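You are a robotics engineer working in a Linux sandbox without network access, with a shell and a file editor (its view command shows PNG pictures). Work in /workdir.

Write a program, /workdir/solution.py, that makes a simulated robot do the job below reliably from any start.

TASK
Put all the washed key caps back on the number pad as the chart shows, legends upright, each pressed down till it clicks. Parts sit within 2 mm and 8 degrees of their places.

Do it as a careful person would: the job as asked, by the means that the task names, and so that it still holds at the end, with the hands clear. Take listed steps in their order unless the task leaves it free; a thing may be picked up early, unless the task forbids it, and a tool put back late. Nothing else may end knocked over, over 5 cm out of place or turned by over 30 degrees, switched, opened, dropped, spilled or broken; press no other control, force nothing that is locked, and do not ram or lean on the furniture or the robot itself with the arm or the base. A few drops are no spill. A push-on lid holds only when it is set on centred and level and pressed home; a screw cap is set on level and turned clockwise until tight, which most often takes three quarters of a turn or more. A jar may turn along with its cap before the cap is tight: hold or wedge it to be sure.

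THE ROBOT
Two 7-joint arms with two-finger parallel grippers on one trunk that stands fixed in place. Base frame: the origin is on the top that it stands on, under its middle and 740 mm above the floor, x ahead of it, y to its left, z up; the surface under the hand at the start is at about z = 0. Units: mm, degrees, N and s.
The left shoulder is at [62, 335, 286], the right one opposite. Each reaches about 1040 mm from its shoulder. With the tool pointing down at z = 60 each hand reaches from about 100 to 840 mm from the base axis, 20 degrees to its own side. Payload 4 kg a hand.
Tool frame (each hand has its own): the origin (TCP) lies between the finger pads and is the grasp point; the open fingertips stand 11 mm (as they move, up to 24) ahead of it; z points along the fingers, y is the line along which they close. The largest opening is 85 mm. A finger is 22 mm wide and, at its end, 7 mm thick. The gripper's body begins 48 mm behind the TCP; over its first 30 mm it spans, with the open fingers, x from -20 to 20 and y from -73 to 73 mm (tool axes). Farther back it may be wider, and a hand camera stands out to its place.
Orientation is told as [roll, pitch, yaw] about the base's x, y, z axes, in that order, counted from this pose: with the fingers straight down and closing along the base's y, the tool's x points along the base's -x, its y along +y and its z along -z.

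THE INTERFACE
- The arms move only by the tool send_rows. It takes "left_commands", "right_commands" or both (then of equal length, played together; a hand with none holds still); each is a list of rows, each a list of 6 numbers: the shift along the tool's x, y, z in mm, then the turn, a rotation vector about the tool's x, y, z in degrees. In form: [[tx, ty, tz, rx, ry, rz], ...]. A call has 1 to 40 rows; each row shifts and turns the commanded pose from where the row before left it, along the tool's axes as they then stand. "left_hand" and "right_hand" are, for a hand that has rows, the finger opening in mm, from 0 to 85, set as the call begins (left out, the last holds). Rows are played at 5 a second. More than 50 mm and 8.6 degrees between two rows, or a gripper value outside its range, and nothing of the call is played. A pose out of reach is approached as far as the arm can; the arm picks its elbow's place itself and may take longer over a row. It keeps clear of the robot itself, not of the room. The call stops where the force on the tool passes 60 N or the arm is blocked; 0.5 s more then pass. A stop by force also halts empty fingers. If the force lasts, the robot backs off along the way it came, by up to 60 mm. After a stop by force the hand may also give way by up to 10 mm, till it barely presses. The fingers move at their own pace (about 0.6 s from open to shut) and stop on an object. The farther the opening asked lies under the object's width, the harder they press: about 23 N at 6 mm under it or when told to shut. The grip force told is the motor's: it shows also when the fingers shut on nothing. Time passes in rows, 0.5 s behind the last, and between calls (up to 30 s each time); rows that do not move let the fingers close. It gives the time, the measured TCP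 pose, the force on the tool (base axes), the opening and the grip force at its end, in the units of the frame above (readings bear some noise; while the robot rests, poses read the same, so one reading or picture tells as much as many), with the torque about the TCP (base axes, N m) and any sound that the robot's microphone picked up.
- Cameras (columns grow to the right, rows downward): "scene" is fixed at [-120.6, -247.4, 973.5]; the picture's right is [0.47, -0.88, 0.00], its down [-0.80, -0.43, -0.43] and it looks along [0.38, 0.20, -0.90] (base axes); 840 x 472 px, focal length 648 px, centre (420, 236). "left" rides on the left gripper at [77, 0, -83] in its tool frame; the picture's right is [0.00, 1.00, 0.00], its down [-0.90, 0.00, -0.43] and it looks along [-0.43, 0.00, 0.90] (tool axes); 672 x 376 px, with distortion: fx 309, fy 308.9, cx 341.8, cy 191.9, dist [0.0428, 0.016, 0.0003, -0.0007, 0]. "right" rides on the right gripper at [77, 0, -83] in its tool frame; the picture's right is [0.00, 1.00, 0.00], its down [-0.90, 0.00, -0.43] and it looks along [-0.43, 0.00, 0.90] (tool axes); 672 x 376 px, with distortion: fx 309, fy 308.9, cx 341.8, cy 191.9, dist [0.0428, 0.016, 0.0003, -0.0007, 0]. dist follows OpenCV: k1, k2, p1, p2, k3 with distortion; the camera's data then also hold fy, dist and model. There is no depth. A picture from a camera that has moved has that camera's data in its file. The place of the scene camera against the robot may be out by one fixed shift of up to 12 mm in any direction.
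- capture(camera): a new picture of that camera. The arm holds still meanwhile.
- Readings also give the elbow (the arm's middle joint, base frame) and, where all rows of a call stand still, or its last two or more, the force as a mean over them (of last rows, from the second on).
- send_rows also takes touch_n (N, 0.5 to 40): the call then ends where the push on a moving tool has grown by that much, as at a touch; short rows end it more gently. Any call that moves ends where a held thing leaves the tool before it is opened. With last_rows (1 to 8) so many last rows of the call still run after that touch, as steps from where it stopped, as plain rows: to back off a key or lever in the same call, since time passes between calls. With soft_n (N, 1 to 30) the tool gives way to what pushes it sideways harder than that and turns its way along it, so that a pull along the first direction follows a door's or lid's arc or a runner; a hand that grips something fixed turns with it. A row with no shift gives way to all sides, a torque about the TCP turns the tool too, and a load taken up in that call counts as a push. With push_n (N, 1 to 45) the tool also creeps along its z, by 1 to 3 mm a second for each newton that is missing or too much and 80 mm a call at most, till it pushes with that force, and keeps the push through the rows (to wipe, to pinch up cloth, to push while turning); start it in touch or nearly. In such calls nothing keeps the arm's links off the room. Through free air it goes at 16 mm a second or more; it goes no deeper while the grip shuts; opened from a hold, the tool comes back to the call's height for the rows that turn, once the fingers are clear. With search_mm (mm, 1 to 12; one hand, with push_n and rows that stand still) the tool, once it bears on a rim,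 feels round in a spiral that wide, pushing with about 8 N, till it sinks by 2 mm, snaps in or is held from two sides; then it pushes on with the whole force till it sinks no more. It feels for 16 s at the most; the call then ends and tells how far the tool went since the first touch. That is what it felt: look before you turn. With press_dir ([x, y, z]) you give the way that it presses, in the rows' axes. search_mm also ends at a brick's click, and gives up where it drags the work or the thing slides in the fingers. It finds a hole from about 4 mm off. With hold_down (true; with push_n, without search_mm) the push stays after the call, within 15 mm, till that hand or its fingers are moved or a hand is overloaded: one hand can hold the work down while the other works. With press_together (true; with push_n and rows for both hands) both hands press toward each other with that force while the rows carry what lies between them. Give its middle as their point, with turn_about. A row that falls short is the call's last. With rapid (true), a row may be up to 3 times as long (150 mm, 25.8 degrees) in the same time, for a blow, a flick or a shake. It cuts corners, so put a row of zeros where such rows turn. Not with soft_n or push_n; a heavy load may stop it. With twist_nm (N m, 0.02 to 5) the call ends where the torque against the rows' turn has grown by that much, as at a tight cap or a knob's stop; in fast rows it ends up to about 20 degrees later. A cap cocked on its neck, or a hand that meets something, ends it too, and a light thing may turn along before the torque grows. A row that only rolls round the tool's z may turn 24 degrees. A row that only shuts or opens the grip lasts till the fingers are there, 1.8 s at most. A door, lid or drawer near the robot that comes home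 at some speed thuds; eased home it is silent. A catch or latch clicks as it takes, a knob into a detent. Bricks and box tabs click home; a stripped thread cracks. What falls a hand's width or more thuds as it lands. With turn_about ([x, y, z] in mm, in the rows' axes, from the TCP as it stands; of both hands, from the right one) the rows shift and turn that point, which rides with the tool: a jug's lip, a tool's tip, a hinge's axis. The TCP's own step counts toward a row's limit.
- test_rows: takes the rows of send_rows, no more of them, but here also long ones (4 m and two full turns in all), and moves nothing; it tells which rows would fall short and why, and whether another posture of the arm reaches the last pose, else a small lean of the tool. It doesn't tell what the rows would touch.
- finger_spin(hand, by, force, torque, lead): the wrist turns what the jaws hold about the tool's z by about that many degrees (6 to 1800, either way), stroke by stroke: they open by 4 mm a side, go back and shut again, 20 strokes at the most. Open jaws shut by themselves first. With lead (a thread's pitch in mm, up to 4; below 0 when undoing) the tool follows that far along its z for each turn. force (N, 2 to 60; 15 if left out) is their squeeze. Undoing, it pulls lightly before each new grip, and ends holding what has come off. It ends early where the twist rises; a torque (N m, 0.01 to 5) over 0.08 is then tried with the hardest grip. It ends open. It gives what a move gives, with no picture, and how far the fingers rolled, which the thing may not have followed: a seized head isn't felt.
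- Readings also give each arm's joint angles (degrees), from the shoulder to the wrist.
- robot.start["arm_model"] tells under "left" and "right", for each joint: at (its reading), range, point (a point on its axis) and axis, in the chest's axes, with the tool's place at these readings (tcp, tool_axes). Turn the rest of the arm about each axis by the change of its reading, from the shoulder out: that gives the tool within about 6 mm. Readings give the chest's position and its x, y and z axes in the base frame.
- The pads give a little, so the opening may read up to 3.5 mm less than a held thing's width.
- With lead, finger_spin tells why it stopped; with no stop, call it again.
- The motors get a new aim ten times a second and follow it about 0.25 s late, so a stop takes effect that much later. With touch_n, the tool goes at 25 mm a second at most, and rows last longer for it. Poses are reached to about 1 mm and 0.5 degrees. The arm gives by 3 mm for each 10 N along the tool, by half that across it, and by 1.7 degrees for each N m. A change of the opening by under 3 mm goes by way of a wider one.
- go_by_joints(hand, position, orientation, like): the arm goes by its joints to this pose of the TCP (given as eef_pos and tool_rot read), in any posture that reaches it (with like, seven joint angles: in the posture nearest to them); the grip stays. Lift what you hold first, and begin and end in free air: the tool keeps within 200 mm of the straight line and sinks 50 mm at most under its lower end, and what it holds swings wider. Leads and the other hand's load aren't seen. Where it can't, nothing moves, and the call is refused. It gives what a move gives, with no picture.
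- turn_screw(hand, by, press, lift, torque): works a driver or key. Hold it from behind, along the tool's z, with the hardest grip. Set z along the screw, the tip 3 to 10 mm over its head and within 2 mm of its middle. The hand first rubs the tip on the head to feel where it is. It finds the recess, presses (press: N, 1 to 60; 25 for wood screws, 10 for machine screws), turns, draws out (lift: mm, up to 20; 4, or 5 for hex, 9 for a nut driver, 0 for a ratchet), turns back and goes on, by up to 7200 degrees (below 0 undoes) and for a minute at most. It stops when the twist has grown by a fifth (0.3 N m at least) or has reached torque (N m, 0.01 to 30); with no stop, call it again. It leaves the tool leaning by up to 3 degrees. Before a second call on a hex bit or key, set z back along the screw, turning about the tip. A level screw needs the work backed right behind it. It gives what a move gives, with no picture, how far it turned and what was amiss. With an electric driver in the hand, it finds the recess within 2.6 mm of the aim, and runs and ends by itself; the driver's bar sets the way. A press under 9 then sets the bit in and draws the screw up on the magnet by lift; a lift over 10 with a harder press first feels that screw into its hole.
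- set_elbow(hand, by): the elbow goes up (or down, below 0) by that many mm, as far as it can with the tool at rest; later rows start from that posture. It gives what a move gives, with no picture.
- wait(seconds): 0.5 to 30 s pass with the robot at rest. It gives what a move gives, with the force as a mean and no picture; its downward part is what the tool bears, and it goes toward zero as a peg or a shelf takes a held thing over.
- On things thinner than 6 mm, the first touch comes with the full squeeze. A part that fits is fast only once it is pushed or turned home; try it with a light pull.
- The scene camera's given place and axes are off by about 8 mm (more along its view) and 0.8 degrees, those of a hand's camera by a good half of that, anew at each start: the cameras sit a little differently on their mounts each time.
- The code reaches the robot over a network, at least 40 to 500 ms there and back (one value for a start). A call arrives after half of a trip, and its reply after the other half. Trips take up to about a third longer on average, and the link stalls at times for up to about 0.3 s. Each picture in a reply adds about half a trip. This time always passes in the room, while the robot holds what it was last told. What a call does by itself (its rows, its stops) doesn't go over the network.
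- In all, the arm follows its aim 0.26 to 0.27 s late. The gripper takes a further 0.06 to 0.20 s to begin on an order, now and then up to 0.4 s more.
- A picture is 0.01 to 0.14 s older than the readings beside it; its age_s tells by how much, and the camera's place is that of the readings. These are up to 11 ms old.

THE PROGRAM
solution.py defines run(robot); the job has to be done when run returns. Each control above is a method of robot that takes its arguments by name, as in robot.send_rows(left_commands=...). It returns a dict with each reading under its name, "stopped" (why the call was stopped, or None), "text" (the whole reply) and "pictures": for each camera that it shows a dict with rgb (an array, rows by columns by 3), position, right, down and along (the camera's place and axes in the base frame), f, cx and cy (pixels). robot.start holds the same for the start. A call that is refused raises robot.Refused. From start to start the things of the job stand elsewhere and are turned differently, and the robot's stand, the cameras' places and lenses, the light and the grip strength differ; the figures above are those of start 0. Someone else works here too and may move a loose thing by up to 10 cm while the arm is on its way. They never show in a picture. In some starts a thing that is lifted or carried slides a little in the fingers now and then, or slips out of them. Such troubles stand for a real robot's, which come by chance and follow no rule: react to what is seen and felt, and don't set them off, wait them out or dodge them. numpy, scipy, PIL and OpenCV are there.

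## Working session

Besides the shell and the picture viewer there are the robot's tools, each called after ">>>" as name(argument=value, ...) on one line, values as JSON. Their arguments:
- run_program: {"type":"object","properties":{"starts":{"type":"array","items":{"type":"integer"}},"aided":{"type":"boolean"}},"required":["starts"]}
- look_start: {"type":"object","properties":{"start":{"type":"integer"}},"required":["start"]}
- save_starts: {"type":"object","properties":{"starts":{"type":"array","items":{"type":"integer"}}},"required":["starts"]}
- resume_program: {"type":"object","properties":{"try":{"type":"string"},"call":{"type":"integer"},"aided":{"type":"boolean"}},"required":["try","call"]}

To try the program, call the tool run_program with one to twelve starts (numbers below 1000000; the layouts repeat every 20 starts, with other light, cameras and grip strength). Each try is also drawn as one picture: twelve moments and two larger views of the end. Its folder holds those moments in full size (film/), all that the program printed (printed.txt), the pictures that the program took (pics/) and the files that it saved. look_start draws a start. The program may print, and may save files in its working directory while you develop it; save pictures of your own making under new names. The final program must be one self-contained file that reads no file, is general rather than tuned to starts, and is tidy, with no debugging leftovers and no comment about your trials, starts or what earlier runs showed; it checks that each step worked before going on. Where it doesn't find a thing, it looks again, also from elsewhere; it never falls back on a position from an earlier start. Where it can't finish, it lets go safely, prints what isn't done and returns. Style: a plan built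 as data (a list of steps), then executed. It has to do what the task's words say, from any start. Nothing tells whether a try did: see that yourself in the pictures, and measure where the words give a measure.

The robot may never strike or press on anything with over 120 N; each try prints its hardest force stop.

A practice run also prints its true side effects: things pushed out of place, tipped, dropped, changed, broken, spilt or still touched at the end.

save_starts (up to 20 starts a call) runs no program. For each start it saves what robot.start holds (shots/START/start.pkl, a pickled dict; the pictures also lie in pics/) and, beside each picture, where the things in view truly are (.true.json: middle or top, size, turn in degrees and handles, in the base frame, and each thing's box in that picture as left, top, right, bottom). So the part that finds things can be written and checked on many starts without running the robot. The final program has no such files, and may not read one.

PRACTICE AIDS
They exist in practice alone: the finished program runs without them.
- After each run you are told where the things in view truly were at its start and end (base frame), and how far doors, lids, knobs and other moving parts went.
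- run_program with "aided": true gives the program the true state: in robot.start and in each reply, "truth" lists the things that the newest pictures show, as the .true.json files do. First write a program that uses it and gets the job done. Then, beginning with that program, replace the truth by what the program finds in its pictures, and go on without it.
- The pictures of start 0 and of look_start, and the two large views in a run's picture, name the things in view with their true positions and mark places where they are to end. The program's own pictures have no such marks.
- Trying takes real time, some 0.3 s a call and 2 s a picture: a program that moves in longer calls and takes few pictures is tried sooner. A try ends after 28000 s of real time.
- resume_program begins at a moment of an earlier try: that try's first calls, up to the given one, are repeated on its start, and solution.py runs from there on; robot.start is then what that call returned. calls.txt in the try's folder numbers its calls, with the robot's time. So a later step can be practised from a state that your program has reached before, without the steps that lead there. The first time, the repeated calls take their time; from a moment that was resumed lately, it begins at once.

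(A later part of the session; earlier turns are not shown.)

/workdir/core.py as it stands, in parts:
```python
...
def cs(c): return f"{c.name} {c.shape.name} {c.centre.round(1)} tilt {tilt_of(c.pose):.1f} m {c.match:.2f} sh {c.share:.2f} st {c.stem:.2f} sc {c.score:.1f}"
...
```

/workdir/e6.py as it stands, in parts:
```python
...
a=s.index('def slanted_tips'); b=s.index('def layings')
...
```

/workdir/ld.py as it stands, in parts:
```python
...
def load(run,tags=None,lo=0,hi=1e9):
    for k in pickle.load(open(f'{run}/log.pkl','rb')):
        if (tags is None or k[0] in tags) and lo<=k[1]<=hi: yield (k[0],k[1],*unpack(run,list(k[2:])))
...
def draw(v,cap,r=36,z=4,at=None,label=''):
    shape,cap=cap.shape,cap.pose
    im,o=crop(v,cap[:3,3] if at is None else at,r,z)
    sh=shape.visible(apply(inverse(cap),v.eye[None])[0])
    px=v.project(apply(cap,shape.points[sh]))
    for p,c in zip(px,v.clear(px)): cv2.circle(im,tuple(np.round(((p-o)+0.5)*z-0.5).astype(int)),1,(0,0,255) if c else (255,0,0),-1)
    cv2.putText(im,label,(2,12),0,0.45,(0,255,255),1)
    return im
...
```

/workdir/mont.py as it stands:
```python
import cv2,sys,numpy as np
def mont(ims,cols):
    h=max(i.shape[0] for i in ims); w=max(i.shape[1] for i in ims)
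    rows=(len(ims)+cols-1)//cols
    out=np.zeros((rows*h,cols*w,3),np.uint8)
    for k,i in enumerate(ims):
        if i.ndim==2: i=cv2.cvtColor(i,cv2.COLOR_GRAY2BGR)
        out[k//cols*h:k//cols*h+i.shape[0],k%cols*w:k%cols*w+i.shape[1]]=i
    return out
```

View /workdir/runs/026_start310/film.png

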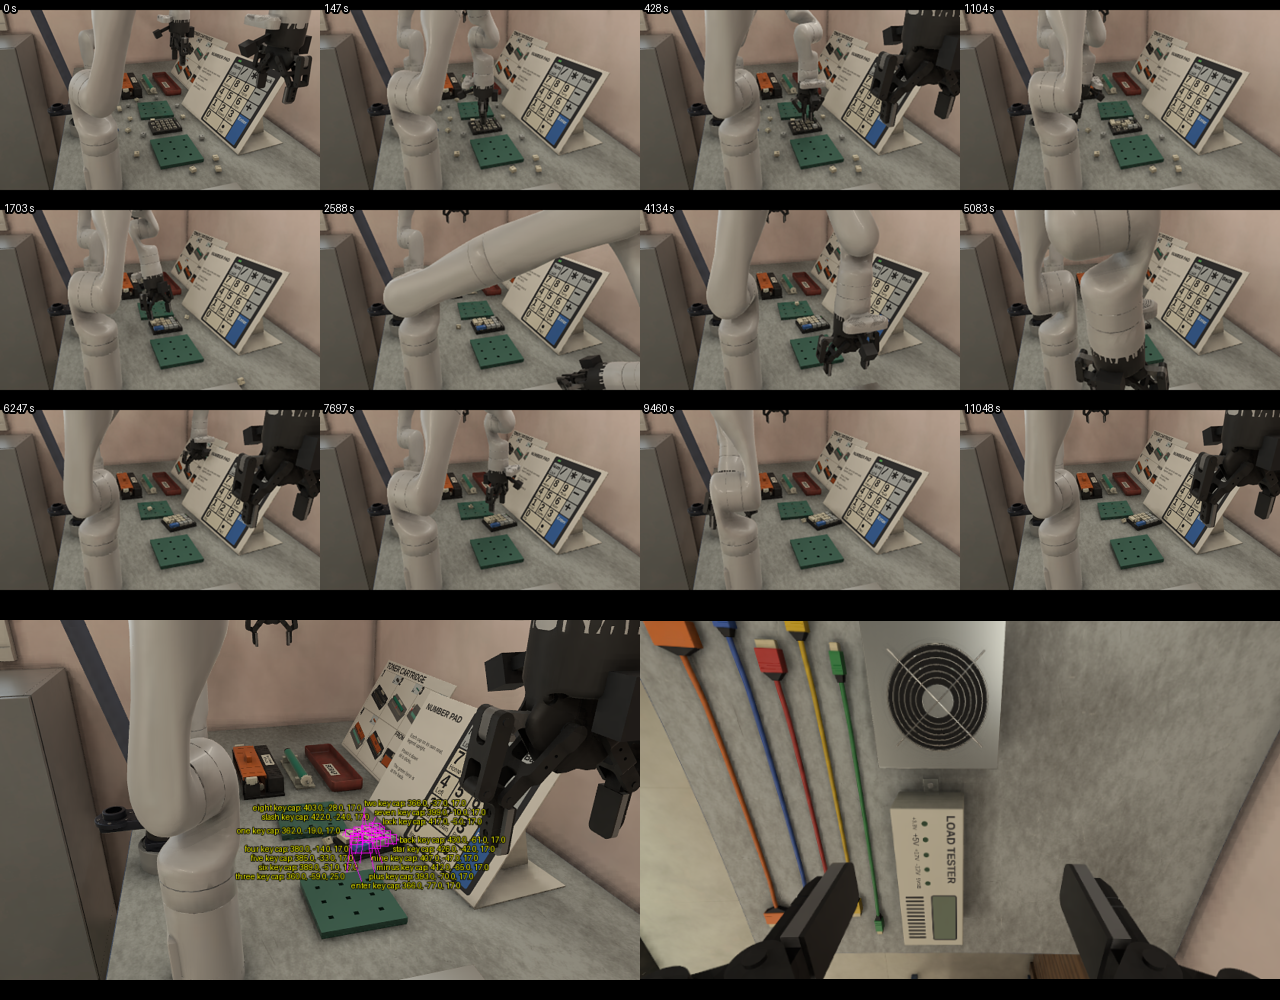

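```bash
cd /workdir; cat t39.py; grep -n -E '^\[14(7[0-9]|8[0-9]|9[0-9])\]|^\[15[0-2][0-9]\]' runs/026_start310/log.txt | cut -c1-200 | head -90; ls runs/026_start310/pics | wc -l
```

```text
import json,glob,numpy as np,sys
from ld import *
def rawview(run,n):
    f=picmap(run)[n]; j=json.load(open(f[:-3]+'json')); j['rgb']=cv2.imread(f)[...,::-1]
    if 'f' not in j: j['f']=j['fx']
    v=View(j); v.n=n; return v
if __name__=='__main__':
    run=sys.argv[1]; ims=[]
    for n in map(int,sys.argv[2:]):
        v=rawview(run,n); im=np.uint8(v.rgb[40:340,190:490,::-1]).copy(); cv2.putText(im,str(n),(4,20),0,0.7,(0,0,255),2); ims.append(im)
    cv2.imwrite('v/a.png',mont(ims,6))
798:[1470]   #545 send r 3 hand=0 t=1454.8 0.9s [ 404.1 -298.1   37.9] [ 0.1  0.  85.5] F [0.2 0.3 0.3] gap 16.1   
799:[1471]   #546 send r 2  t=1455.8 0.9s [ 403.5 -301.9   90.3] [ 0.   0.  85.4] F [0.3 1.1 1. ] gap 16.1   
800:[1471] STEP insert #546 (array([ 405., -298.,    9.]), '3')
801:[1477]   #547 go_b r   t=1463.6 5.6s [282.5 -70.3  76.3] [  0.1  -0.1 -90.1] F [-1.1 -0.3 -0.6] gap 0.1 stopped (right hand): the held thing left the tool; the commanded pose is now the measured o
802:[1477] PRINT Trouble in the step insert: the right arm stopped on its way (stopped (right hand): the held thing left the tool; the commanded pose is now the measured one).
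803:[1477] STEP check_pad #547
804:[1478]   #548 go_b r   t=1464.7 0.7s [299.2 -68.3  85.2] [  0.1  -0.1 -90.1] F [-0.1 -0.3 -0.2] gap 0.1   dj 1 
805:[1478]   #549 send r 3 hand=85 t=1466.5 0.9s [299.3 -68.3  85.1] [  0.1  -0.1 -90.1] F [-0.2 -0.2  0.7] gap 85.1   
806:[1479]  track True [ 0.8  0.1  0.2 -0.   0.  -0.1] 16/18 ['3', 'Del'] 0.3s
807:[1483]   #551 go_b r   t=1474.1 3.3s [295.6 -53.8  85. ] [ -0.2   0.  150.1] F [0.1 0.5 0.4] gap 85.1   dj 1 
808:[1484]  track True [ 0.1 -0.1 -0.1 -0.  -0.  -0. ] 16/18 ['3', 'Del'] 0.3s
809:[1484] PRINT These seats don't look right: 3, Del
810:[1484] STEP examine #552 (array([283., -69.,  23.]), None)
811:[1485]   #553 go_b r   t=1475.9 0.7s [270.7 -59.5  71.5] [ -0.2   0.1 150.1] F [-0.4 -0.1  0.7] gap 85.1   dj 1 
812:[1489]   #555 go_b r   t=1483.1 3.3s [280.3 -84.2  71.5] [  0.2   0.1 -90.1] F [-1.   0.5 -0.3] gap 85.1   dj 3 
813:[1492]   #557 go_b r   t=1486.8 1.8s [287.5 -74.   76. ] [  0.  -14.9   0. ] F [0.4 0.1 0.1] gap 85.1   dj 2 
814:[1497]   #559 go_b r   t=1492.6 1.9s [269.6 -61.3  75. ] [ -0.1 -30.  -74.7] F [ 0.2 -0.1  0.3] gap 85.1   dj 0 
815:[1498]  identify 4 None square [285.6 -69.1  23. ] tilt 172.8 m 0.00 sh 0.39 st 0.25 sc 4.3 3.3s
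816:[1498] STEP examine #560 (array([264., -69.,  23.]), None)
817:[1500]   #561 go_b r   t=1496.1 2.0s [265.5 -84.9  72.2] [  0.    0.  -75.1] F [ 0.2 -0.1  1. ] gap 85.1   dj 2 
818:[1504]   #563 go_b r   t=1503.3 3.4s [249.9 -63.3  71.1] [  0.   -0.1 165.1] F [ 0.3  0.2 -0.3] gap 85.1   dj 1 
819:[1508]   #565 go_b r   t=1509.2 3.0s [270.  -55.7  71.3] [-0.2 -0.1 75.1] F [ 0.3 -0.2  0. ] gap 85.1   dj 3 
820:[1516]   #567 go_b r   t=1519.9 5.4s [270.1 -55.3 121.6] [   0.3  -29.9 -120.2] F [0.5 0.2 0.2] gap 85.1   dj 2 
821:[1517]   #568 go_b r   t=1521.0 0.8s [277.3 -61.2  75.2] [   0.3  -30.  -120.3] F [ 1.5 -0.5  0.2] gap 85.1   dj 2 
822:[1518]  identify 4 None square [285.4 -70.1  24.1] tilt 176.7 m 0.00 sh 0.37 st 0.17 sc 3.1 3.0s
823:[1518] STEP check_pad #569 True
824:[1520]   #570 go_b r   t=1524.7 1.9s [293.3 -59.9  85.5] [   0.2   -0.1 -165.2] F [0.2 0.4 0.8] gap 85.1   dj 1 
825:[1521]  track True [ 0.1 -0.1 -0.  -0.  -0.   0. ] 16/18 ['3', 'Del'] 0.3s
826:[1525]   #572 go_b r   t=1532.4 3.2s [306.5 -67.3  85. ] [  0.1   0.  -45. ] F [-0.2  0.4 -1.1] gap 85.1   dj 3 
827:[1526]  track True [-0.5  0.2  0.1  0.   0.   0. ] 16/18 ['3', 'Del'] 0.3s
828:[1526] PRINT These seats don't look right: 3, Del
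829:[1526] STEP examine #573 (array([283., -69.,  23.]), None)
830:[1527]   #574 go_b r   t=1534.1 0.7s [292.3 -81.7  71.5] [  0.1   0.  -45. ] F [-0.7 -0.1  0.7] gap 85.1   dj 1 
2834
```

```bash
cd /workdir; cat parts/40_cap.py
```

```text
# ---------------------------------------------------------------- the caps

CAP_TOP = 9.0
SKIRT = -1.0        # the height of the body's lower face in the cap's frame
SKIRT_HALF, TOP_HALF, STEM_HALF = 9.0, 7.8, 3.5
ROUNDING = 0.2      # edges show this far inside their faces' planes
LEGEND_SCALE = 3


class Solid:
    """A block with a rectangular top and bottom."""

    def __init__(self, low_half, high_half, low, high):
        signs = np.array([(1, -1), (1, 1), (-1, 1), (-1, -1)])
        self.corners = np.vstack([np.column_stack([signs * low_half, [low] * 4]),
                                  np.column_stack([signs * high_half, [high] * 4])])
        self.faces = np.array([[i, (i + 1) % 4, (i + 1) % 4 + 4, i + 4] for i in range(4)]
                              + [[4, 5, 6, 7], [3, 2, 1, 0]])
        a, b, c, _ = self.corners[self.faces.T]
        self.normals = unit(np.cross(b - a, c - b))
        self.offsets = np.sum(self.normals * a, 1)

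    def distance(self, points):
        return (points @ self.normals.T - self.offsets).max(-1)

    def hides(self, points, eyes):
        """For each eye and point, whether the block lies between them."""
        start = points @ self.normals.T - self.offsets + 2 * ROUNDING
        rate = (eyes[..., None, :] - points) @ self.normals.T
        at = -start / np.where(np.abs(rate) < 1e-9, 1e-9, rate)
        return np.where(rate < 0, at, 0).max(-1) < np.where(rate < 0, 1, at).min(-1)

    def edges(self, spacing, faces):
        """Points along the edges of some faces, with each edge's direction and both its normals."""
        for i, j in itertools.combinations(range(6), 2):
            ends = np.intersect1d(self.faces[i], self.faces[j])
            if len(ends) == 2 and i in faces and j in faces:
                a, b = self.corners[ends]
                length = np.linalg.norm(b - a)
                count = round((length - 2) / spacing)
                for step in 1 + (np.arange(count) + 0.5) * (length - 2) / count:
                    yield a + step * unit(b - a), unit(b - a), self.normals[i], self.normals[j]


class Shape:
    """A cap's body and stem."""

    def __init__(self, name, extra):
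        self.name = name
        self.half, self.top_half = SKIRT_HALF + np.array(extra), TOP_HALF + np.array(extra)
        self.body = Solid(self.half, self.top_half, SKIRT, CAP_TOP)
        self.stem = Solid([STEM_HALF] * 2, [STEM_HALF] * 2, -CAP_TOP, SKIRT)
        self.corners = np.vstack([self.body.corners, self.stem.corners[:4]])
        edges = [*self.body.edges(2.2, range(6)), *self.stem.edges(2.2, (0, 1, 2, 3, 5))]
        self.points, self.along, self.left, self.right = map(np.array, zip(*edges))
        self.points -= ROUNDING * (self.left + self.right)
        self.symmetry = 2 if any(extra) else 4
        x, y = (np.arange(-n, n + 1) / LEGEND_SCALE for n in np.floor((self.top_half - 0.6) * LEGEND_SCALE))
        self.face = np.stack([*np.meshgrid(x, -y), np.full((len(y), len(x)), CAP_TOP)], -1)

    def visible(self, eyes):
        """Which edge points show from eyes in the cap's frame."""
        sight = unit(eyes[..., None, :] - self.points)
        facing = np.maximum(np.sum(sight * self.left, -1), np.sum(sight * self.right, -1)) > 0.12
        return facing & ~self.body.hides(self.points, eyes) & ~self.stem.hides(self.points, eyes)

    @cached_property
    def rests(self):
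        """The turns in which it can lie on a level surface, all but for their yaw.

        It stands on its stem, lies on its top, and for each side leans on the skirt or lies on that side.
        """
        on_side = 90 + np.degrees(np.arctan2(SKIRT_HALF - TOP_HALF, CAP_TOP - SKIRT))
        out = [np.eye(3), turn(X, 180)]
        for axis, half in zip((Y, X, -Y, -X), np.tile(self.half, 2)):
            on_skirt = np.degrees(np.arctan2(SKIRT + CAP_TOP - 0.4, half - STEM_HALF + 0.3))
            out += [turn(axis, on_skirt), turn(axis, on_side)]
        return np.array(out)

    def resting_turns(self, step=6):
        """Its resting turns at every yaw that makes a difference."""
        return np.concatenate([turn(Z, np.arange(0, 360 / (self.symmetry if i < 2 else 1), step)) @ rest
                               for i, rest in enumerate(self.rests[:2 + 8 // self.symmetry])])

    def any_turns(self, step=15):
        """All its turns that look different, about so many degrees apart."""
        out = []
        for tilt in range(0, 181, step):
            count = max(round(360 / self.symmetry / step * np.sin(np.radians(tilt))), 1)
            for spin in np.arange(count) * 360 / self.symmetry / count:
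                out.append(turn(Z, np.arange(0, 360, step)) @ turn(X, tilt) @ turn(Z, spin))
        return np.concatenate(out)

    def height(self, rotations):
        """How high its middle lies over the surface that it rests on."""
        return -(rotations[..., 2, :] @ self.corners.T).min(-1)


SHAPES = {name: Shape(name, extra) for name, extra in
          (("square", (0, 0)), ("wide", (PITCH / 2, 0)), ("tall", (0, PITCH / 2)))}


@dataclass(eq=False)
class Cap:
    """A cap as it was seen. Its name, and with it the way its legend points, may be unknown."""
    shape: Shape
    pose: np.ndarray
    name: str = None
    match: float = 0.0      # how well the legend matches
    share: float = 0.0      # how much of its edges the pictures bear out
    stem: float = 0.0       # the same for the stem alone
    score: float = 0.0      # all the evidence, to compare guesses

    @property
    def centre(self):
        return self.pose[:3, 3]

    @property
    def likely(self):
        return self.share > 0.3 if self.name else self.score > 6 and self.share > 0.5

    @property
    def sure(self):
        """Other things have a cap's outline too; only its legend or its stem tells it from them."""
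        return self.likely and (self.name is not None or self.stem > 0.31)

    def corners(self, grown=1.0):
        return apply(self.pose, self.shape.corners * grown)

    def box(self):
        return Box(self.pose, np.array([*self.shape.half, CAP_TOP]))

    def moved(self, by):
        return replace(self, pose=by @ self.pose)


def edge_pixels(view, shape, placed):
    """For poses of a cap: its edge points' pixels, direction numbers and lengths as seen."""
    points = apply(placed, shape.points)
    pixels = view.project(points)
    step = view.project(apply(placed, shape.points + shape.along)) - pixels
    direction = np.rint(np.arctan2(step[..., 0], -step[..., 1]) / np.pi * DIRECTIONS).astype(int) % DIRECTIONS
    shows = shape.visible(apply(inverse(placed), view.eye[None])[..., 0, :]) & view.clear(pixels)
    return pixels, direction, shows * np.minimum(np.linalg.norm(step, axis=-1) / view.scale(points), 1)


def search_cap(views, shape, rotations, places, resting=True):
    """For each turn, its best score and pose; resting places lie under the cap, others in its middle."""
    lifts = np.outer(shape.height(rotations) * resting, Z)
    middle = places.mean(0) + lifts
    total = np.zeros((len(rotations), len(places)), np.float32)
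    for view in views:
        pixels, direction, length = edge_pixels(view, shape, pose(rotations, middle))
        shifts = view.project(places + lifts.mean(0)) - view.project(middle.mean(0))
        reach = int(np.abs(shifts).max()) + 2
        if reach > 150 or not length.any():
            continue
        low = np.floor(pixels[length > 0].min(0)).astype(int) - reach
        size = (np.ceil(pixels[length > 0].max(0)).astype(int) + reach + 4 - low) // 2 * 2
        cut = np.float32([[1, 0, -low[0]], [0, 1, -low[1]]])
        maps = np.array([cv2.GaussianBlur(np.float32(cv2.warpAffine(plane, cut, size)) / 255 - 0.2, None,
                                          0.55 * view.scale(middle[0])) for plane in view.edges])
        halves = np.array([[maps[:, i::2, j::2] for j in (0, 1)] for i in (0, 1)])
        windows = np.lib.stride_tricks.sliding_window_view(halves, (reach + 1,) * 2, (3, 4))
        corner, odd = np.divmod(np.rint(pixels).astype(int) - low - reach, 2)
        for i, shown in enumerate(length > 0):
            stack = windows[(*odd[i, shown].T[::-1], direction[i, shown], *corner[i, shown].T[::-1])]
            scores = np.tensordot(np.float32(length[i, shown]), stack, 1)
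            total[i] += pixel_values(scores, (shifts[None] + reach) / 2)[0]
    return total.max(1) / len(views), pose(rotations, places[total.argmax(1)] + lifts)


def edge_marks(view, shape, placed, reach):
    """Measures a cap's edges within reach (mm) of where the pose puts them."""
    shows = shape.visible(apply(inverse(placed), view.eye[None])[0])
    reach = np.clip(round(reach * view.scale(placed[:3, 3]) * 4) / 4, 1.25, 10)
    outward, along = (part @ placed[:3, :3].T for part in (shape.left + shape.right, shape.along))
    pixels, normals, steps, fall = edge_profiles(view, view.rgb, apply(placed, shape.points), outward, along, reach)
    change = np.sqrt(np.mean(fall ** 2, -1)) / (pixel_values(view.gray, pixels[:, None]) + 25)
    offset, strength = peak_offsets(steps, change * np.exp(-0.3 * (steps / reach) ** 2))
    weights = shows * view.clear(pixels) * strength / (strength + 0.04)
    return Marks(view, shape.points, pixels + offset[:, None] * normals, normals, weights)


# ---------------------------------------------------------------- the legends

@cache
def legends():
    """For each cap, where its top is lighter (above 0) or darker than its ground."""
    ink = np.frombuffer(zlib.decompress(base64.b64decode(LEGEND_INK)), np.uint8).astype(np.float32) / 7
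    out = {}
    for name, key in KEYS.items():
        rows, columns, _ = SHAPES[key.shape].face.shape
        out[name] = ink[:rows * columns].reshape(rows, columns) * (1 if key.colour == "blue" else -1)
        ink = ink[rows * columns:]
    return out


def strokes(image):
    """What is left of a picture of a cap's top when broad shadows are taken out."""
    return image - cv2.GaussianBlur(image, None, 1.3 * LEGEND_SCALE, borderType=cv2.BORDER_REFLECT)


def top_face(view, shape, placed):
    """A cap's top as the picture shows it, its blur along x and y, and how squarely it is seen."""
    points = apply(placed, shape.face.reshape(-1, 3)).reshape(shape.face.shape)
    pixels = view.project(points)
    stretch = np.array([np.linalg.norm(np.diff(pixels, axis=k), axis=-1).mean() for k in (1, 0)])
    blur = np.sqrt(np.clip((0.75 / (stretch + 1e-6)) ** 2 - 1.1, 0.1, 50))
    facing = unit(view.eye - points.mean((0, 1))) @ placed[:3, 2]
    return pixel_values(view.gray, pixels), blur, max(facing - 0.3, 0) * (view.clear(pixels).mean() > 0.85)


def legend_matches(views, cap, options):
    """How well the cap's top matches each legend and quarter turn; also how well it shows."""
    total, shown = np.zeros(len(options)), 0.0
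    for view in views:
        face, blur, weight = top_face(view, cap.shape, cap.pose)
        if weight > 0:
            shown += weight
            face = np.pad(strokes(np.log(np.maximum(face[2:-2, 2:-2], 0) + 10)), 4)
            for i, (name, quarter) in enumerate(options):
                ink = cv2.GaussianBlur(np.rot90(legends()[name], quarter).copy(), None, blur[0], sigmaY=blur[1])
                ink = np.pad(strokes(ink[2:-2, 2:-2]), 2)
                total[i] += weight * cv2.matchTemplate(face, ink, cv2.TM_CCOEFF_NORMED).max()
    return total / max(shown, 1e-6), shown


def read_legend(views, cap):
    """The cap with its name and its true turn, if its legend is plain; also how well its top shows."""
    options = [(name, quarter) for name in KEYS for quarter in range(4)
               if np.rot90(legends()[name], quarter).shape == cap.shape.face.shape[:2]]
    matches, shown = legend_matches(views, cap, options)
    second, match = np.sort(matches)[-2:]
    if match < 0.7 or match - second < 0.25 * (1 - match) + 0.01 or shown < 0.15:
        return replace(cap, name=None, match=match), shown
    name, quarter = options[matches.argmax()]
    return Cap(SHAPES[KEYS[name].shape], cap.pose @ pose(turn(Z, 90 * quarter)), name, match), shown


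def legend_marks(view, name, placed):
    """Measures where the strokes of a legend lie, from the shades along them."""
    shape = SHAPES[KEYS[name].shape]
    _, blur, weight = top_face(view, shape, placed)
    ink = cv2.GaussianBlur(legends()[name], None, blur[0], sigmaY=blur[1])
    near = cv2.dilate(np.abs(ink), np.ones((3, 3))) > 0.15
    near[[0, 1, -2, -1]] = near[:, [0, 1, -2, -1]] = False
    local, ink = shape.face[near], ink[near]
    pixels = view.project(apply(placed, local))
    shade, *around = pixel_values(view.gray, pixels + np.array([(0, 0), *np.eye(2), *-np.eye(2)])[:, None] / 2)
    slope = np.subtract(around[:2], around[2:]).T
    light = np.column_stack([np.ones(len(ink)), local[:, :2], local[:, :2] ** 2])
    terms = np.hstack([light, ink[:, None] * light[:, :3]])
    expected, blank = (part @ np.linalg.lstsq(part, shade, rcond=None)[0] for part in (terms, light))
    size = np.linalg.norm(slope, axis=1) + 1e-3
    offset = np.clip((expected - shade) / size, -2, 2)
    likeness = np.std(expected - blank) / (np.std(shade - blank) + 1e-3)
    weights = 30 * weight * (likeness > 0.5) * view.clear(pixels) * size ** 2 / np.sum(size ** 2)
    return Marks(view, local, pixels + offset[:, None] * unit(slope), unit(slope), weights)


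def fit_cap(views, cap, spread, axes=np.eye(3)):
    """Fits the cap's pose to its edges and its legend, and weighs the evidence for it."""
    def measure(placed, reach):
        marks = [edge_marks(view, cap.shape, placed, reach) for view in views]
        return marks + [legend_marks(view, cap.name, placed) for view in views if cap.name]

    start = cap.pose
    placed = align(measure, start, near_pose(start, spread, axes), (1.5, 1.0, 0.6, 0.4))
    cap, shown = read_legend(views, replace(cap, pose=placed))
    if cap.name:
        prior = near_pose(start @ inverse(placed) @ cap.pose, spread, axes)
        cap.pose = align(measure, cap.pose, prior, (0.6, 0.4))
    found, whole = np.zeros((2, len(cap.shape.points)))
    for view in views:
        pixels, direction, length = edge_pixels(view, cap.shape, cap.pose)
        column, row = np.rint(pixels.T * (length > 0)).astype(int)
        found += length * view.edges[direction, row, column] / 255
        whole += length
    stem = cap.shape.points[:, 2] < SKIRT - 0.5
    cap.share, cap.stem = found.sum() / (whole.sum() + 1e-3), found[stem].sum() / (whole[stem].sum() + 6)
    cap.score = np.sum(found - 0.3 * whole) / len(views) + 30 * (cap.match - 0.65) * min(2 * shown / len(views), 1)
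    return cap


def distinct(shape, scores, poses, count):
    """The best few poses that differ clearly from each other."""
    chosen = []
    for placed in poses[np.argsort(-scores)[:150]]:
        corners = apply(placed, shape.corners)
        if all(np.linalg.norm(corners[:, None] - other, axis=-1).min(1).max() > 4 for _, other in chosen):
            chosen.append((placed, corners))
    return [placed for placed, _ in chosen[:count]]


def cap_guesses(views, place, shapes, surfaces):
    """Caps that may explain the pictures, resting near the place on surfaces at the given heights."""
    found = []
    for shape in shapes:
        span = np.arange(-13.0, 14) if shape.name == "square" else np.arange(-20.0, 21)
        places = grid(span + place[0], span + place[1], surfaces)
        scores, poses = search_cap(views, shape, shape.resting_turns(), places)
        for placed in distinct(shape, scores, poses, 3):
            found.append(fit_cap(views, Cap(shape, placed), (3, 3, 2, 3, 3, 10)))
    return found


def leaning_guesses(views, place, shapes):
    """Caps that may explain the pictures, near the place and at any slant."""
    found, span = [], np.arange(-12, 12.1, 1.5)
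    for shape in shapes:
        places = grid(span, span, span[3:-3]) + place
        scores, poses = search_cap(views, shape, shape.any_turns(), places, resting=False)
        for placed in distinct(shape, scores, poses, 8):
            found.append(fit_cap(views, Cap(shape, placed), (3, 3, 3, 15, 15, 15)))
    return found


def settled(cap, surfaces):
    """The cap exactly at rest on one of the surfaces, if that is about how it was seen."""
    ups = cap.shape.rests[:, 2] @ cap.pose[:3, :3].T
    up = ups[ups[:, 2].argmax()]
    level = replace(cap, pose=turned_towards(cap.pose, up, Z, cap.centre))
    gaps = np.subtract(surfaces, level.corners()[:, 2].min())
    gap = gaps[np.abs(gaps).argmin()]
    return level.moved(pose(position=gap * Z)) if angle_between(up, Z) < 3 and abs(gap) < 1.8 else cap


def find_again(view, cap, approach):
    """The cap where one more picture shows it, if it still lies about as it did.

    One picture tells little about its distance, so it is kept at its depth along the fingers' approach.
    """
    span = np.arange(-6, 6.1, 0.5)
    rotations = turn(Z, np.arange(-12, 13, 3)) @ cap.pose[:3, :3]
    scores, poses = search_cap([view], cap.shape, rotations, grid(span, span, (0,)) + cap.centre, resting=False)
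    fits = [fit_cap([view], replace(cap, pose=placed), (3, 3, 0.15, 0.5, 0.5, 5))
            for placed in (cap.pose, poses[scores.argmax()])]
    seen = same_cap(max(fits, key=lambda fit: fit.score), cap)
    sight = unit(seen.centre - view.eye)
    return seen.moved(pose(position=sight * ((cap.centre - seen.centre) @ approach) / (sight @ approach)))


def find_in_hand(view, tool, cap):
    """A held cap where its own hand's camera shows it. It may have slid or turned between the fingers.

    One picture tells little about its distance, so it is kept near its depth in the fingers.
    """
    axes = tool[:3, :3]
    firm = fit_cap([view], cap, (1.5, 0.5, 0.35, 0.7, 2, 1), axes)
    places = cap.centre + np.outer(np.arange(-9, 9.1, 0.5), axes[:, 0])
    rotations = turn(axes[:, 1], np.arange(-32, 33, 4)) @ cap.pose[:3, :3]
    scores, poses = search_cap([view], cap.shape, rotations, places, resting=False)
    slid = [fit_cap([view], replace(cap, pose=placed), (3, 0.5, 0.35, 0.7, 6, 1), axes)
            for placed in [cap.pose, *distinct(cap.shape, scores, poses, 2)]]
    return same_cap(max([firm, *slid], key=lambda fit: fit.score + 2 * (fit is firm)), cap)


def same_cap(seen, known):
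    """The cap as it is seen now, provided that it is the known one."""
    if seen.name and known.name and (seen.name != known.name or turn_between(seen.pose, known.pose) > 45):
        raise Trouble(f"the cap taken for {known.name} now reads {seen.name}")
    if seen.share < (0.3 if seen.name else 0.45):
        raise Trouble("the cap isn't where it was")
    if seen.name and not known.name:
        quarters = seen.pose @ pose(turn(Z, np.arange(0, 360, 90)))
        return replace(known, pose=quarters[turn_between(known.pose, quarters).argmin()])
    return replace(known, pose=seen.pose)
```

```bash
cd /workdir; cat parts/55_pad.py; cat parts/05_keys.py; cat ld.py; cat mains/dev.py
```

```text
# ---------------------------------------------------------------- the pad

RIM = 5.9           # half the width of a seat's white rim
RIM_HEIGHT = 15.4   # the pad's frame lies on the rims, in the middle of the seats
SEATED = 1.7        # how high over the rims the middle of a cap lies once it has clicked
SEATS = {name: np.array([(key.column - 1.5) * PITCH, (2 - key.row) * PITCH, 0]) for name, key in KEYS.items()}
SHADES = {"cream": 1.0, "grey": 0.6, "blue": 0.2}


def rim_marks(view, placed, names, reach):
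    """Measures those outer edges of the seats' rims that stand against the dark plate.

    Also tells which marks should have shown. There are twelve for each seat.
    """
    seat, side, step = grid(range(len(names)), range(4), (-3.5, 0, 3.5)).T
    outward = np.array([X, Y, -X, -Y])[side.astype(int)]
    along = np.cross(Z, outward)
    local = np.array([SEATS[name] for name in names])[seat.astype(int)] + RIM * outward + step[:, None] * along
    points, outward, along = apply(placed, local), outward @ placed[:3, :3].T, along @ placed[:3, :3].T
    pixels, normals, steps, fall = edge_profiles(view, view.gray, points, outward, along, reach)
    offset, strength = peak_offsets(steps, fall)
    wanted = (np.sum((view.eye - points) * outward, 1) < 0) & view.clear(pixels)
    found = wanted & (strength > max(12, 0.3 * np.percentile(strength, 75)))
    return Marks(view, local, pixels + (offset - view.glow)[:, None] * normals, normals, 1.0 * found), wanted


@dataclass
class Pad:
    """The number pad, and the names of the caps that are on it."""
    pose: np.ndarray
    seated: list = field(default_factory=list)

    @property
    def centre(self):
        return self.pose[:3, 3]

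    @property
    def free(self):
        return [name for name in KEYS if name not in self.seated]

    def cap(self, name, height=SEATED):
        """The cap on or over its seat."""
        return Cap(SHAPES[KEYS[name].shape], self.pose @ pose(position=SEATS[name] + height * Z), name)

    def ledge(self, names):
        """The places on the lamp's bar, where a dropped cap may come to rest, behind any of these seats."""
        return [self.cap(name, 8).centre + 17 * self.pose[:3, 1] for name in names if KEYS[name].row == 0]

    def bears(self, cap):
        """Whether the cap sits the right way round in its own seat, clicked or not."""
        own = self.cap(cap.name, SEATED + 1)
        return np.linalg.norm(cap.centre - own.centre) < 3 and turn_between(cap.pose, own.pose) < 15

    def clashes(self, cap):
        """Whether the cap would reach into the pad or into a seated cap."""
        core = apply(cap.pose, cap.shape.body.corners * (0.6, 0.6, 1))
        return cap.name in self.seated or any(part.distance(core).min() < -2.5 for part in self.boxes())

    def body(self, top=2.5):
        return box(self.pose, (-42.5, -52.5, -RIM_HEIGHT), (42.5, 61.5, top))

    def boxes(self):
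        rims, lamp_bar = box(self.pose, (-35, -44, -5), (35, 44, 0)), box(self.pose, (-42.5, 49, -5), (42.5, 61.5, 2.5))
        return [self.body(-2.5), rims, lamp_bar] + [self.cap(name).box() for name in self.seated]

    def patterns(self):
        """How it looks from above, a pixel a mm, at the height of the rims and of the caps' tops."""
        local = np.stack(np.meshgrid(*[np.arange(-70, 70.1)] * 2), -1)
        plate = np.maximum(np.abs(local[..., 0]) - 40, np.abs(local[..., 1] - 4) - 56)
        rims, tops, keys = np.zeros((3, *plate.shape), np.float32)
        for name in self.free:
            rims += np.exp(-((np.abs(local - SEATS[name][:2]).max(-1) - 4.9) / 1.6) ** 2)
        for name in self.seated:
            cap, off = self.cap(name), local - SEATS[name][:2]
            ink = pixel_values(legends()[name], (off - cap.shape.face[0, 0, :2]) * [LEGEND_SCALE, -LEGEND_SCALE])
            tops += np.all(np.abs(off) < cap.shape.top_half, -1) * (SHADES[KEYS[name].colour] + 0.6 * ink)
            keys += np.all(np.abs(off) < cap.shape.half + 0.5, -1)
        bare = (plate < 0) & (keys == 0)
        rims[(plate > 8) & (plate < 13)] = 0.1
        rims[bare] -= rims.sum() / bare.sum()
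        tops[keys > 0] -= tops.sum() / max(keys.sum(), 1)
        share = len(self.seated) / len(KEYS)
        return [(RIM_HEIGHT, rims, 1 - share), (RIM_HEIGHT + SEATED + CAP_TOP, tops, share)]

    def sightings(self, view, radius):
        """For yaws all round: how well the picture shows the pad within the radius of where it was, and its pose."""
        cells = np.stack(np.meshgrid(*[np.arange(-radius - 70, radius + 70.1)] * 2), -1) + self.centre[:2]
        layers = []
        for height, pattern, weight in self.patterns():
            if weight:
                points = at_height(cells, height)
                plan = np.log(np.maximum(view.sample(points), 0) + 10)
                plan[~view.clear(view.project(points))] = np.median(plan)
                layers.append((plan, pattern, weight))
        found = []
        for yaw in range(0, 360, 3):
            spin, scores = cv2.getRotationMatrix2D((70, 70), -yaw, 1), 0
            for plan, pattern, weight in layers:
                turned = cv2.warpAffine(pattern, spin, (141, 141))
                scores += weight * cv2.matchTemplate(plan, turned, cv2.TM_CCOEFF_NORMED)
            _, score, _, (i, j) = cv2.minMaxLoc(scores)
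            found.append((score, pose(turn(Z, yaw), [*cells[j + 70, i + 70], RIM_HEIGHT])))
        return found

    def spot(self, view, radius):
        """The best of the sightings."""
        return max(self.sightings(view, radius), key=lambda sighting: sighting[0])

    def rim_marks(self, view, reach):
        view = view.behind(self.cap(name).corners(1.12) for name in self.seated)
        return rim_marks(view, self.pose, self.free, reach)

    def marks(self, view, reach):
        """Measures the free seats' rims, and the top edges and the legends of the seated caps."""
        found = [self.rim_marks(view, reach)[0]] if self.free else []
        for cap in map(self.cap, self.seated):
            edges = edge_marks(view, cap.shape, cap.pose, min(reach / 2, 1.5))
            edges.weights *= (edges.local[:, 2] > CAP_TOP - 0.5) * (0.1 if reach > 2 else 0.02)
            legend = legend_marks(view, cap.name, cap.pose)
            legend.weights *= 0.3
            found += [replace(marks, local=marks.local + SEATS[cap.name] + SEATED * Z) for marks in (edges, legend)]
        return found

    def check(self, views):
        """For each seat that shows: whether it looks as it should, empty or with its cap on and upright."""
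        out, good, wanted = {}, 0, 0
        for view in views if self.free else []:
            marks, shown = self.rim_marks(view, 1.5)
            good += ((np.abs(marks.misses(self.pose)) < 0.8) & (marks.weights > 0)).reshape(-1, 12).sum(1)
            wanted += shown.reshape(-1, 12).sum(1)
            out = {name: good[i] > 0.6 * wanted[i] for i, name in enumerate(self.free) if wanted[i] >= 3}
        for name in self.seated:
            match, shown = legend_matches(views, self.cap(name), [(name, 0)])
            if shown > 0.15:
                out[name] = match[0] > 0.6
        return out

    def littered(self, view):
        """The free seats round which something bright hides the dark plate."""
        view = view.behind(self.cap(name).corners(1.12) for name in self.seated)
        light = view.rgb.max(2)
        keys = apply(self.pose, grid(range(-38, 39), range(-47, 48), (0,)))
        white = np.percentile(view.sample(keys[None], light), 95)
        lanes = grid(np.linspace(-PITCH / 2, PITCH / 2, 9), np.linspace(-PITCH / 2, PITCH / 2, 9), (-2.5,))
        lanes = lanes[np.abs(lanes).max(1) > 9]
        pixels = view.project(apply(self.pose, np.array(list(SEATS.values()))[:, None] + lanes))
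        bright = np.sum(view.clear(pixels) & (pixel_values(light, pixels) > 0.52 * white), 1)
        return {name for name, count in zip(SEATS, bright) if count > 3 and name in self.free}

    def track(self, views):
        """Fits the pose to the pictures, for the pad stands loose. Tells whether they bear it out."""
        def measure(placed, reach):
            return [marks for view in views for marks in Pad(placed, self.seated).marks(view, reach)]

        for attempt in range(len(views) + 1):
            start = self.spot(views[attempt - 1], 30)[1] if attempt else self.pose
            start = shifted(start, (RIM_HEIGHT - start[2, 3]) * Z)
            start = turned_towards(start, start[:3, 2], Z, start[:3, 3])
            placed = align(measure, start, near_pose(start, (10, 10, 0.25, 0.02, 0.02, 10)), (4, 3, 2, 1.5, 1.5))
            right = list(Pad(placed, self.seated).check(views).values())
            if sum(right) >= max(5, 0.74 * len(right)):
                self.pose = placed
                return True
        return False


def calibrate_camera(views, pad):
    """From views all round the empty pad: its pose, the error in the camera's given place, and its glow."""
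    seats = np.array(list(SEATS.values()))
    ahead = max(CAMERA_ERRORS, key=lambda by: sum(pad.spot(view.advanced(by), 35)[0] for view in views[::3]))
    views = [view.advanced(ahead) for view in views]
    by_yaw = zip(*(pad.sightings(view, 35) for view in views))
    spotted = max(by_yaw, key=lambda sightings: sum(score for score, _ in sightings))
    guess = max(spotted, key=lambda found: found[0])[1]
    seen = np.array([view.project(apply(placed, seats)) for view, (_, placed) in zip(views, spotted)])

    def place(values):
        for view in views:
            view.pose = view.given @ twist(values[3:9])
        return guess @ pose(turn(Z, values[2]), [*values[:2], 0])

    def seat_errors(values):
        placed = apply(place([*values, 0, 0, 0]), seats)
        return np.ravel([view.project(placed) for view in views] - seen)

    def rim_errors(values, found):
        placed = place(values)
        return [(marks.misses(placed) + values[9])[marks.weights > 0] for marks in found]

    values = np.append(least_squares(seat_errors, [0, 0, 0, 0, 0, ahead], loss="soft_l1", f_scale=1.5).x, [0, 0, 0, 0])
    spread = np.array([30, 30, 30, 6, 6, 8, 1, 1, 1, 1])
    for reach in (5, 4, 3, 2, 1.5, 1.5):
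        placed = place(values)
        found = [rim_marks(view, placed, list(KEYS), reach)[0] for view in views]
        values = least_squares(lambda v: np.concatenate(rim_errors(v, found) + [0.3 * v / spread]),
                               values, loss="soft_l1", f_scale=0.3).x
    for view in views:
        view.glow = values[9]
    agreeing = sum(np.sum(np.abs(errors) < 0.8) > 60 for errors in rim_errors(values, found))
    if agreeing < 4 or sum(Pad(place(values)).check(views).values()) < len(KEYS) - 2:
        raise Trouble("the pictures of the pad don't agree")
    return place(values), twist(values[3:9]), values[9]

# ---------------------------------------------------------------- the chart

@dataclass(frozen=True)
class Key:
    column: float
    row: float          # counted from the back, where the green lamp is
    colour: str = "cream"
    shape: str = "square"


PITCH = 19.05
KEYS = {
    "Num Lock": Key(0, 0, "grey"), "/": Key(1, 0, "grey"),
    "*": Key(2, 0, "grey"), "Back": Key(3, 0, "grey"),
    "7": Key(0, 1), "8": Key(1, 1), "9": Key(2, 1), "-": Key(3, 1, "grey"),
    "4": Key(0, 2), "5": Key(1, 2), "6": Key(2, 2), "+": Key(3, 2, "grey"),
    "1": Key(0, 3), "2": Key(1, 3), "3": Key(2, 3), "Enter": Key(3, 3.5, "blue", "tall"),
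    "0": Key(0.5, 4, shape="wide"), "Del": Key(2, 4),
}

import pickle,numpy as np,cv2,glob,time,sys
from core import *
from mont import mont
def mkview(d):
    v=View.__new__(View); v.__dict__.update({k:x for k,x in d.items() if k!='png'}); v.rgb=cv2.imdecode(d['png'],-1).astype(np.float32); v.gray=v.rgb.mean(2); v.covered=np.zeros(v.gray.shape,np.uint8); v.glow=0.
    return v.behind(apply(v.tool,finger_hulls(v.gap)))
def load_old(run,tags=None):
    return [(k[0],[mkview(d) for d in k[1]],*k[2:]) for k in pickle.load(open(f'{run}/log.pkl','rb')) if tags is None or k[0] in tags]
import functools
@functools.cache
def picmap(run):
    caps=[int(l.split()[0]) for l in open(f'{run}/calls.txt') if 'capture' in l]
    files=sorted((f for f in glob.glob(f'{run}/pics/*.png') if not f.split('/')[-1].startswith('000')),key=lambda f:int(f.split('/')[-1].split('_')[0]))
    assert len(caps)==len(files),(len(caps),len(files))
    return dict(zip(caps,files))
def unpack(run,x):
    if isinstance(x,tuple) and isinstance(x[0],str):
        if x[0]=='view':
            v=View.__new__(View); v.__dict__.update(x[1]); v.rgb=cv2.imread(picmap(run)[v.n])[...,::-1].astype(np.float32); v.gray=v.rgb.mean(2); v.covered=cv2.imdecode(x[2],-1); return v
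        if x[0]=='cap': return Cap(SHAPES[x[1]],*x[2:]) if len(x)==8 else Cap(SHAPES[x[1]],*x[2:6],0,x[6])
        if x[0]=='pad': return Pad(*x[1:])
    return [unpack(run,y) for y in x] if isinstance(x,list) else x
def load(run,tags=None,lo=0,hi=1e9):
    for k in pickle.load(open(f'{run}/log.pkl','rb')):
        if (tags is None or k[0] in tags) and lo<=k[1]<=hi: yield (k[0],k[1],*unpack(run,list(k[2:])))
def crop(v,p,r=40,z=3):
    u=v.project(np.array(p,float)); im=cv2.getRectSubPix(v.rgb,(2*r,2*r),(float(round(u[0])-0.5),float(round(u[1])-0.5)))
    return np.clip(cv2.resize(im,None,fx=z,fy=z,interpolation=cv2.INTER_CUBIC),0,255).astype(np.uint8)[:,:,::-1].copy(), np.round(u)-r
RUNS=['runs/007_start22','runs/007_start29','runs/008_start24','runs/008_start26','runs/008_start27','runs/008_start33','runs/008_start36']
def draw(v,cap,r=36,z=4,at=None,label=''):
    shape,cap=cap.shape,cap.pose
    im,o=crop(v,cap[:3,3] if at is None else at,r,z)
    sh=shape.visible(apply(inverse(cap),v.eye[None])[0])
    px=v.project(apply(cap,shape.points[sh]))
    for p,c in zip(px,v.clear(px)): cv2.circle(im,tuple(np.round(((p-o)+0.5)*z-0.5).astype(int)),1,(0,0,255) if c else (255,0,0),-1)
    cv2.putText(im,label,(2,12),0,0.45,(0,255,255),1)
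    return im
NAMES=dict(lock='Num Lock',slash='/',star='*',back='Back',seven='7',eight='8',nine='9',minus='-',four='4',five='5',six='6',plus='+',one='1',two='2',three='3',enter='Enter',zero='0',point='Del')
def name_of(t): return NAMES.get(t['name'].split()[0])
class Fake:
    Refused=Exception
    def __init__(s,n): s.start=pickle.load(open(f'shots/{n}/start.pkl','rb'))
def fake_job(n):
    job=Job(Fake(n))
    for arm in job.arms:
        arm.aim=tool_down([320,arm.outward*600,330],arm.outward*90); j,m=arm.kinematics.solve(arm.aim[None]); assert m[0]>5,m
        arm.reading=dict(arm.reading); arm.reading[arm.side+'_elbow']=arm.kinematics.place(j)[1][0]; arm.reading[arm.side+'_joint angles']=j[0]; arm.note_spine(); arm.calibrated=True
    job.active=job.arms[1]
    return job

import pickle, time, traceback, builtins, functools
np.set_printoptions(suppress=True,linewidth=250,precision=2)
KEPT=[]; _LOG=[]; _S={}
def log(*a):
    if not _LOG: _LOG.append(open('log.txt','w')); _LOG.append(time.time())
    builtins.print(f'[{time.time()-_LOG[1]:.0f}]',*a,file=_LOG[0],flush=True)
def pack(x):
    if isinstance(x,View): return ('view',{k:v for k,v in x.__dict__.items() if k in('given','pose','focal','centre','lens','glow','n','side')},cv2.imencode('.png',x.covered)[1])
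    if isinstance(x,Cap): return ('cap',x.shape.name,x.pose,x.name,x.match,x.share,x.stem,x.score)
    if isinstance(x,Pad): return ('pad',x.pose.copy(),list(x.seated))
    if isinstance(x,(list,tuple)): return [pack(y) for y in x]
    return x
def keep(tag,*things): KEPT.append((tag,_S['spy'].n,*pack(things)))
def dump(): pickle.dump(KEPT,open('log.pkl','wb'))
class Spy:
    def __init__(s,robot): s._r=robot; s.start=robot.start; s.Refused=robot.Refused; s.n=0; s.seen=set()
    def __getattr__(s,name):
        f=getattr(s._r,name)
        def call(**k):
            t=time.time()
            try: r=f(**k)
            except s.Refused as e: log('  REFUSED',name,e); raise
            s.n+=1; s.last=r
            if (name,tuple(sorted(r))) not in s.seen: s.seen.add((name,tuple(sorted(r)))); log('  keys',name,[x for x in r if not x.startswith(('left_','right_'))])
            if name!='capture':
                h=k.get('hand') or ('left' if 'left_commands' in k else 'right'); rows=k.get(h+'_commands')
                o=' '.join(f'{a[-4:]}={b:.3g}' for a,b in k.items() if a not in('hand','left_commands','right_commands','position','orientation','like'))
                txt=[l[:160] for l in r['text'].split('\n') if l and not any(l.startswith(x) for x in('left_','right_','chest','clock','left joints allow','right joints allow','stopped in row'))]
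                dj=f" dj {np.abs(np.array(r[h+'_joint angles'])-k['like']).max():.0f}" if 'like' in k else ''
                st=r['stopped'] or ''; st='TOUCH' if 'changed by as much' in st else st[:200]
                log(f"  #{s.n} {name[:4]} {h[0]} {len(rows) if rows else ''} {o} t={r['clock']} {time.time()-t:.1f}s",np.array(r[h+'_eef_pos']),np.array(r[h+'_tool_rot']),'F',np.array(r[h+'_wrist_force']),'gap',r[h+'_finger_gap'],st,dj,'|'.join(txt)[:400])
            return r
        return call
def cs(c): return f"{c.name} {c.shape.name} {c.centre.round(1)} tilt {tilt_of(c.pose):.1f} m {c.match:.2f} sh {c.share:.2f} st {c.stem:.2f} sc {c.score:.1f}"
def watch(owner,name,after=None,before=None):
    f=owner[name] if isinstance(owner,dict) else getattr(owner,name)
    @functools.wraps(f)
    def g(*a,**k):
        t=time.process_time(); b=before(*a,**k) if before else None
        r=f(*a,**k); _S['cpu']=time.process_time()-t; _S['b']=b
        if after: after(r,*a,**k)
        return r
    owner.__setitem__(name,g) if isinstance(owner,dict) else setattr(owner,name,g)
def delta(a,b,axes=np.eye(3)): return (untwist(pose(a[:3,:3]@b[:3,:3].T,a[:3,3]-b[:3,3]))@np.kron(np.eye(2),axes)).round(1)
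def instrument():
    G=globals()
    def pr(*a):
        import sys
        if sys.exc_info()[0] not in (None,Trouble): log(traceback.format_exc())
        log('PRINT',*a); dump() if 'is on' in a[0] else builtins.print(*a)
    G['print']=pr
    watch(Arm,'look',lambda v,arm:v.__dict__.update(n=_S['spy'].n,side=arm.side))
    for n in 'draw_back find_pad feel_level calibrate survey examine pick lay insert press check_pad go_on reach_seat set_down put_back withdraw'.split():
        watch(Job,n,before=lambda j,*a,n=n:log('STEP',n,f'#{_S["spy"].n}',*[(x.place.round(),x.cap and x.cap.name) if isinstance(x,Errand) else getattr(x,'side',x) for x in a]) if not(n=='examine' and (a[0] not in j.errands or not j.pad.free)) else None)
    watch(Arm,'set_level',lambda r,arm,e:log(' level',arm.side,round(e,2)))
    watch(G,'calibrate_camera',lambda r,v,p:(log(' cal',len(v),untwist(r[0]),untwist(r[1]),round(r[2],2)),keep('cal',v,r[0])))
    watch(Pad,'spot',lambda r,p,v,rad:log(' spot',rad,round(r[0],2),untwist(r[1]).round(1),f"{_S['cpu']:.1f}s") if rad!=35 or not _S.get('c') else None)
    def tr(r,p,vs):
        c=p.check(vs); log(' track',r,delta(p.pose,_S['b']),f'{sum(c.values())}/{len(c)}',[n for n in c if not c[n]],f"{_S['cpu']:.1f}s"); keep('track',vs,p,r)
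    watch(Pad,'track',tr,lambda p,vs:p.pose.copy())
    watch(Job,'overview',lambda r,j:keep('survey',r,j.pad))
    watch(Job,'survey',lambda r,j:(log(' survey',len(j.mats),len(j.spots),[(*e.place[:2].astype(int).tolist(),round(float(standing_free(j.room.floor,e.place)),2)) for e in j.errands],f"{_S['cpu']:.1f}s"),keep('floor',np.packbits(j.room.floor),[e.place for e in j.errands],j.spots)))
    watch(Job,'identify',lambda r,j,e:(log(' identify',len(r[1]),cs(r[0]),f"{_S['cpu']:.1f}s"),keep('identify',r[1],r[0],e.place,j.pad)))
    watch(Job,'choose_grip',lambda g,j,e:g and log(' grip',g.arm.side,'straight' if g.straight else 'SLANT','lean',round(lean_of(e.cap.pose@g.hold)),'hold',g.hold[:3,3].round(1),'open',g.opening,'hover',g.hover,'cost',round(g.cost,1),'neighbours',[c.name for c in e.neighbours],f"{_S['cpu']:.1f}s"))
    watch(G,'find_again',lambda r,v,c,a:log(' again',delta(r.pose,c.pose)),lambda v,c,a:keep('again',v,c))
    watch(G,'find_in_hand',lambda r,v,t,c:(log(' inhand',delta(r.pose,c.pose,t[:3,:3]),'held',(inverse(t)@r.pose)[:3,3].round(1),f"{_S['cpu']:.1f}s"),keep('held',r)),lambda v,t,c:keep('inhand',v,t,c))
    watch(G,'same_cap',before=lambda s,k:log('  seen',cs(s)))
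    watch(Arm,'lower',lambda r,arm,tool,*a,**k:log(' lower',round(r,2),'miss',(arm.tool[:2,3]-tool[:2,3]).round(2)))
_run=run
def run(robot):
    _S['spy']=Spy(robot); instrument()
    try: _run(_S['spy'])
    except Exception: log(traceback.format_exc()); builtins.print(traceback.format_exc()[-600:])
    log('END cpu',round(time.process_time())); dump()
```

```bash
cd /workdir; cat > t42.py <<'EOF'
from ld import *
run=sys.argv[1]; lo,hi=int(sys.argv[2]),int(sys.argv[3]); ims=[]
for _,n,views,cap,place,pad in load(run,['identify'],lo,hi):
    print(n,cs(cap),place)
    for v in views: ims.append(draw(v,cap,r=50,z=3,at=place,label=str(v.n)))
cv2.imwrite('v/a.png',mont(ims,4))
EOF
python3 t42.py runs/026_start310 552 580
```

```text
560 None square [285.6 -69.1  23. ] tilt 172.8 m 0.00 sh 0.39 st 0.25 sc 4.3 [282.97 -69.39  23.17]
569 None square [285.4 -70.1  24.1] tilt 176.7 m 0.00 sh 0.37 st 0.17 sc 3.1 [263.92 -69.49  23.17]
```

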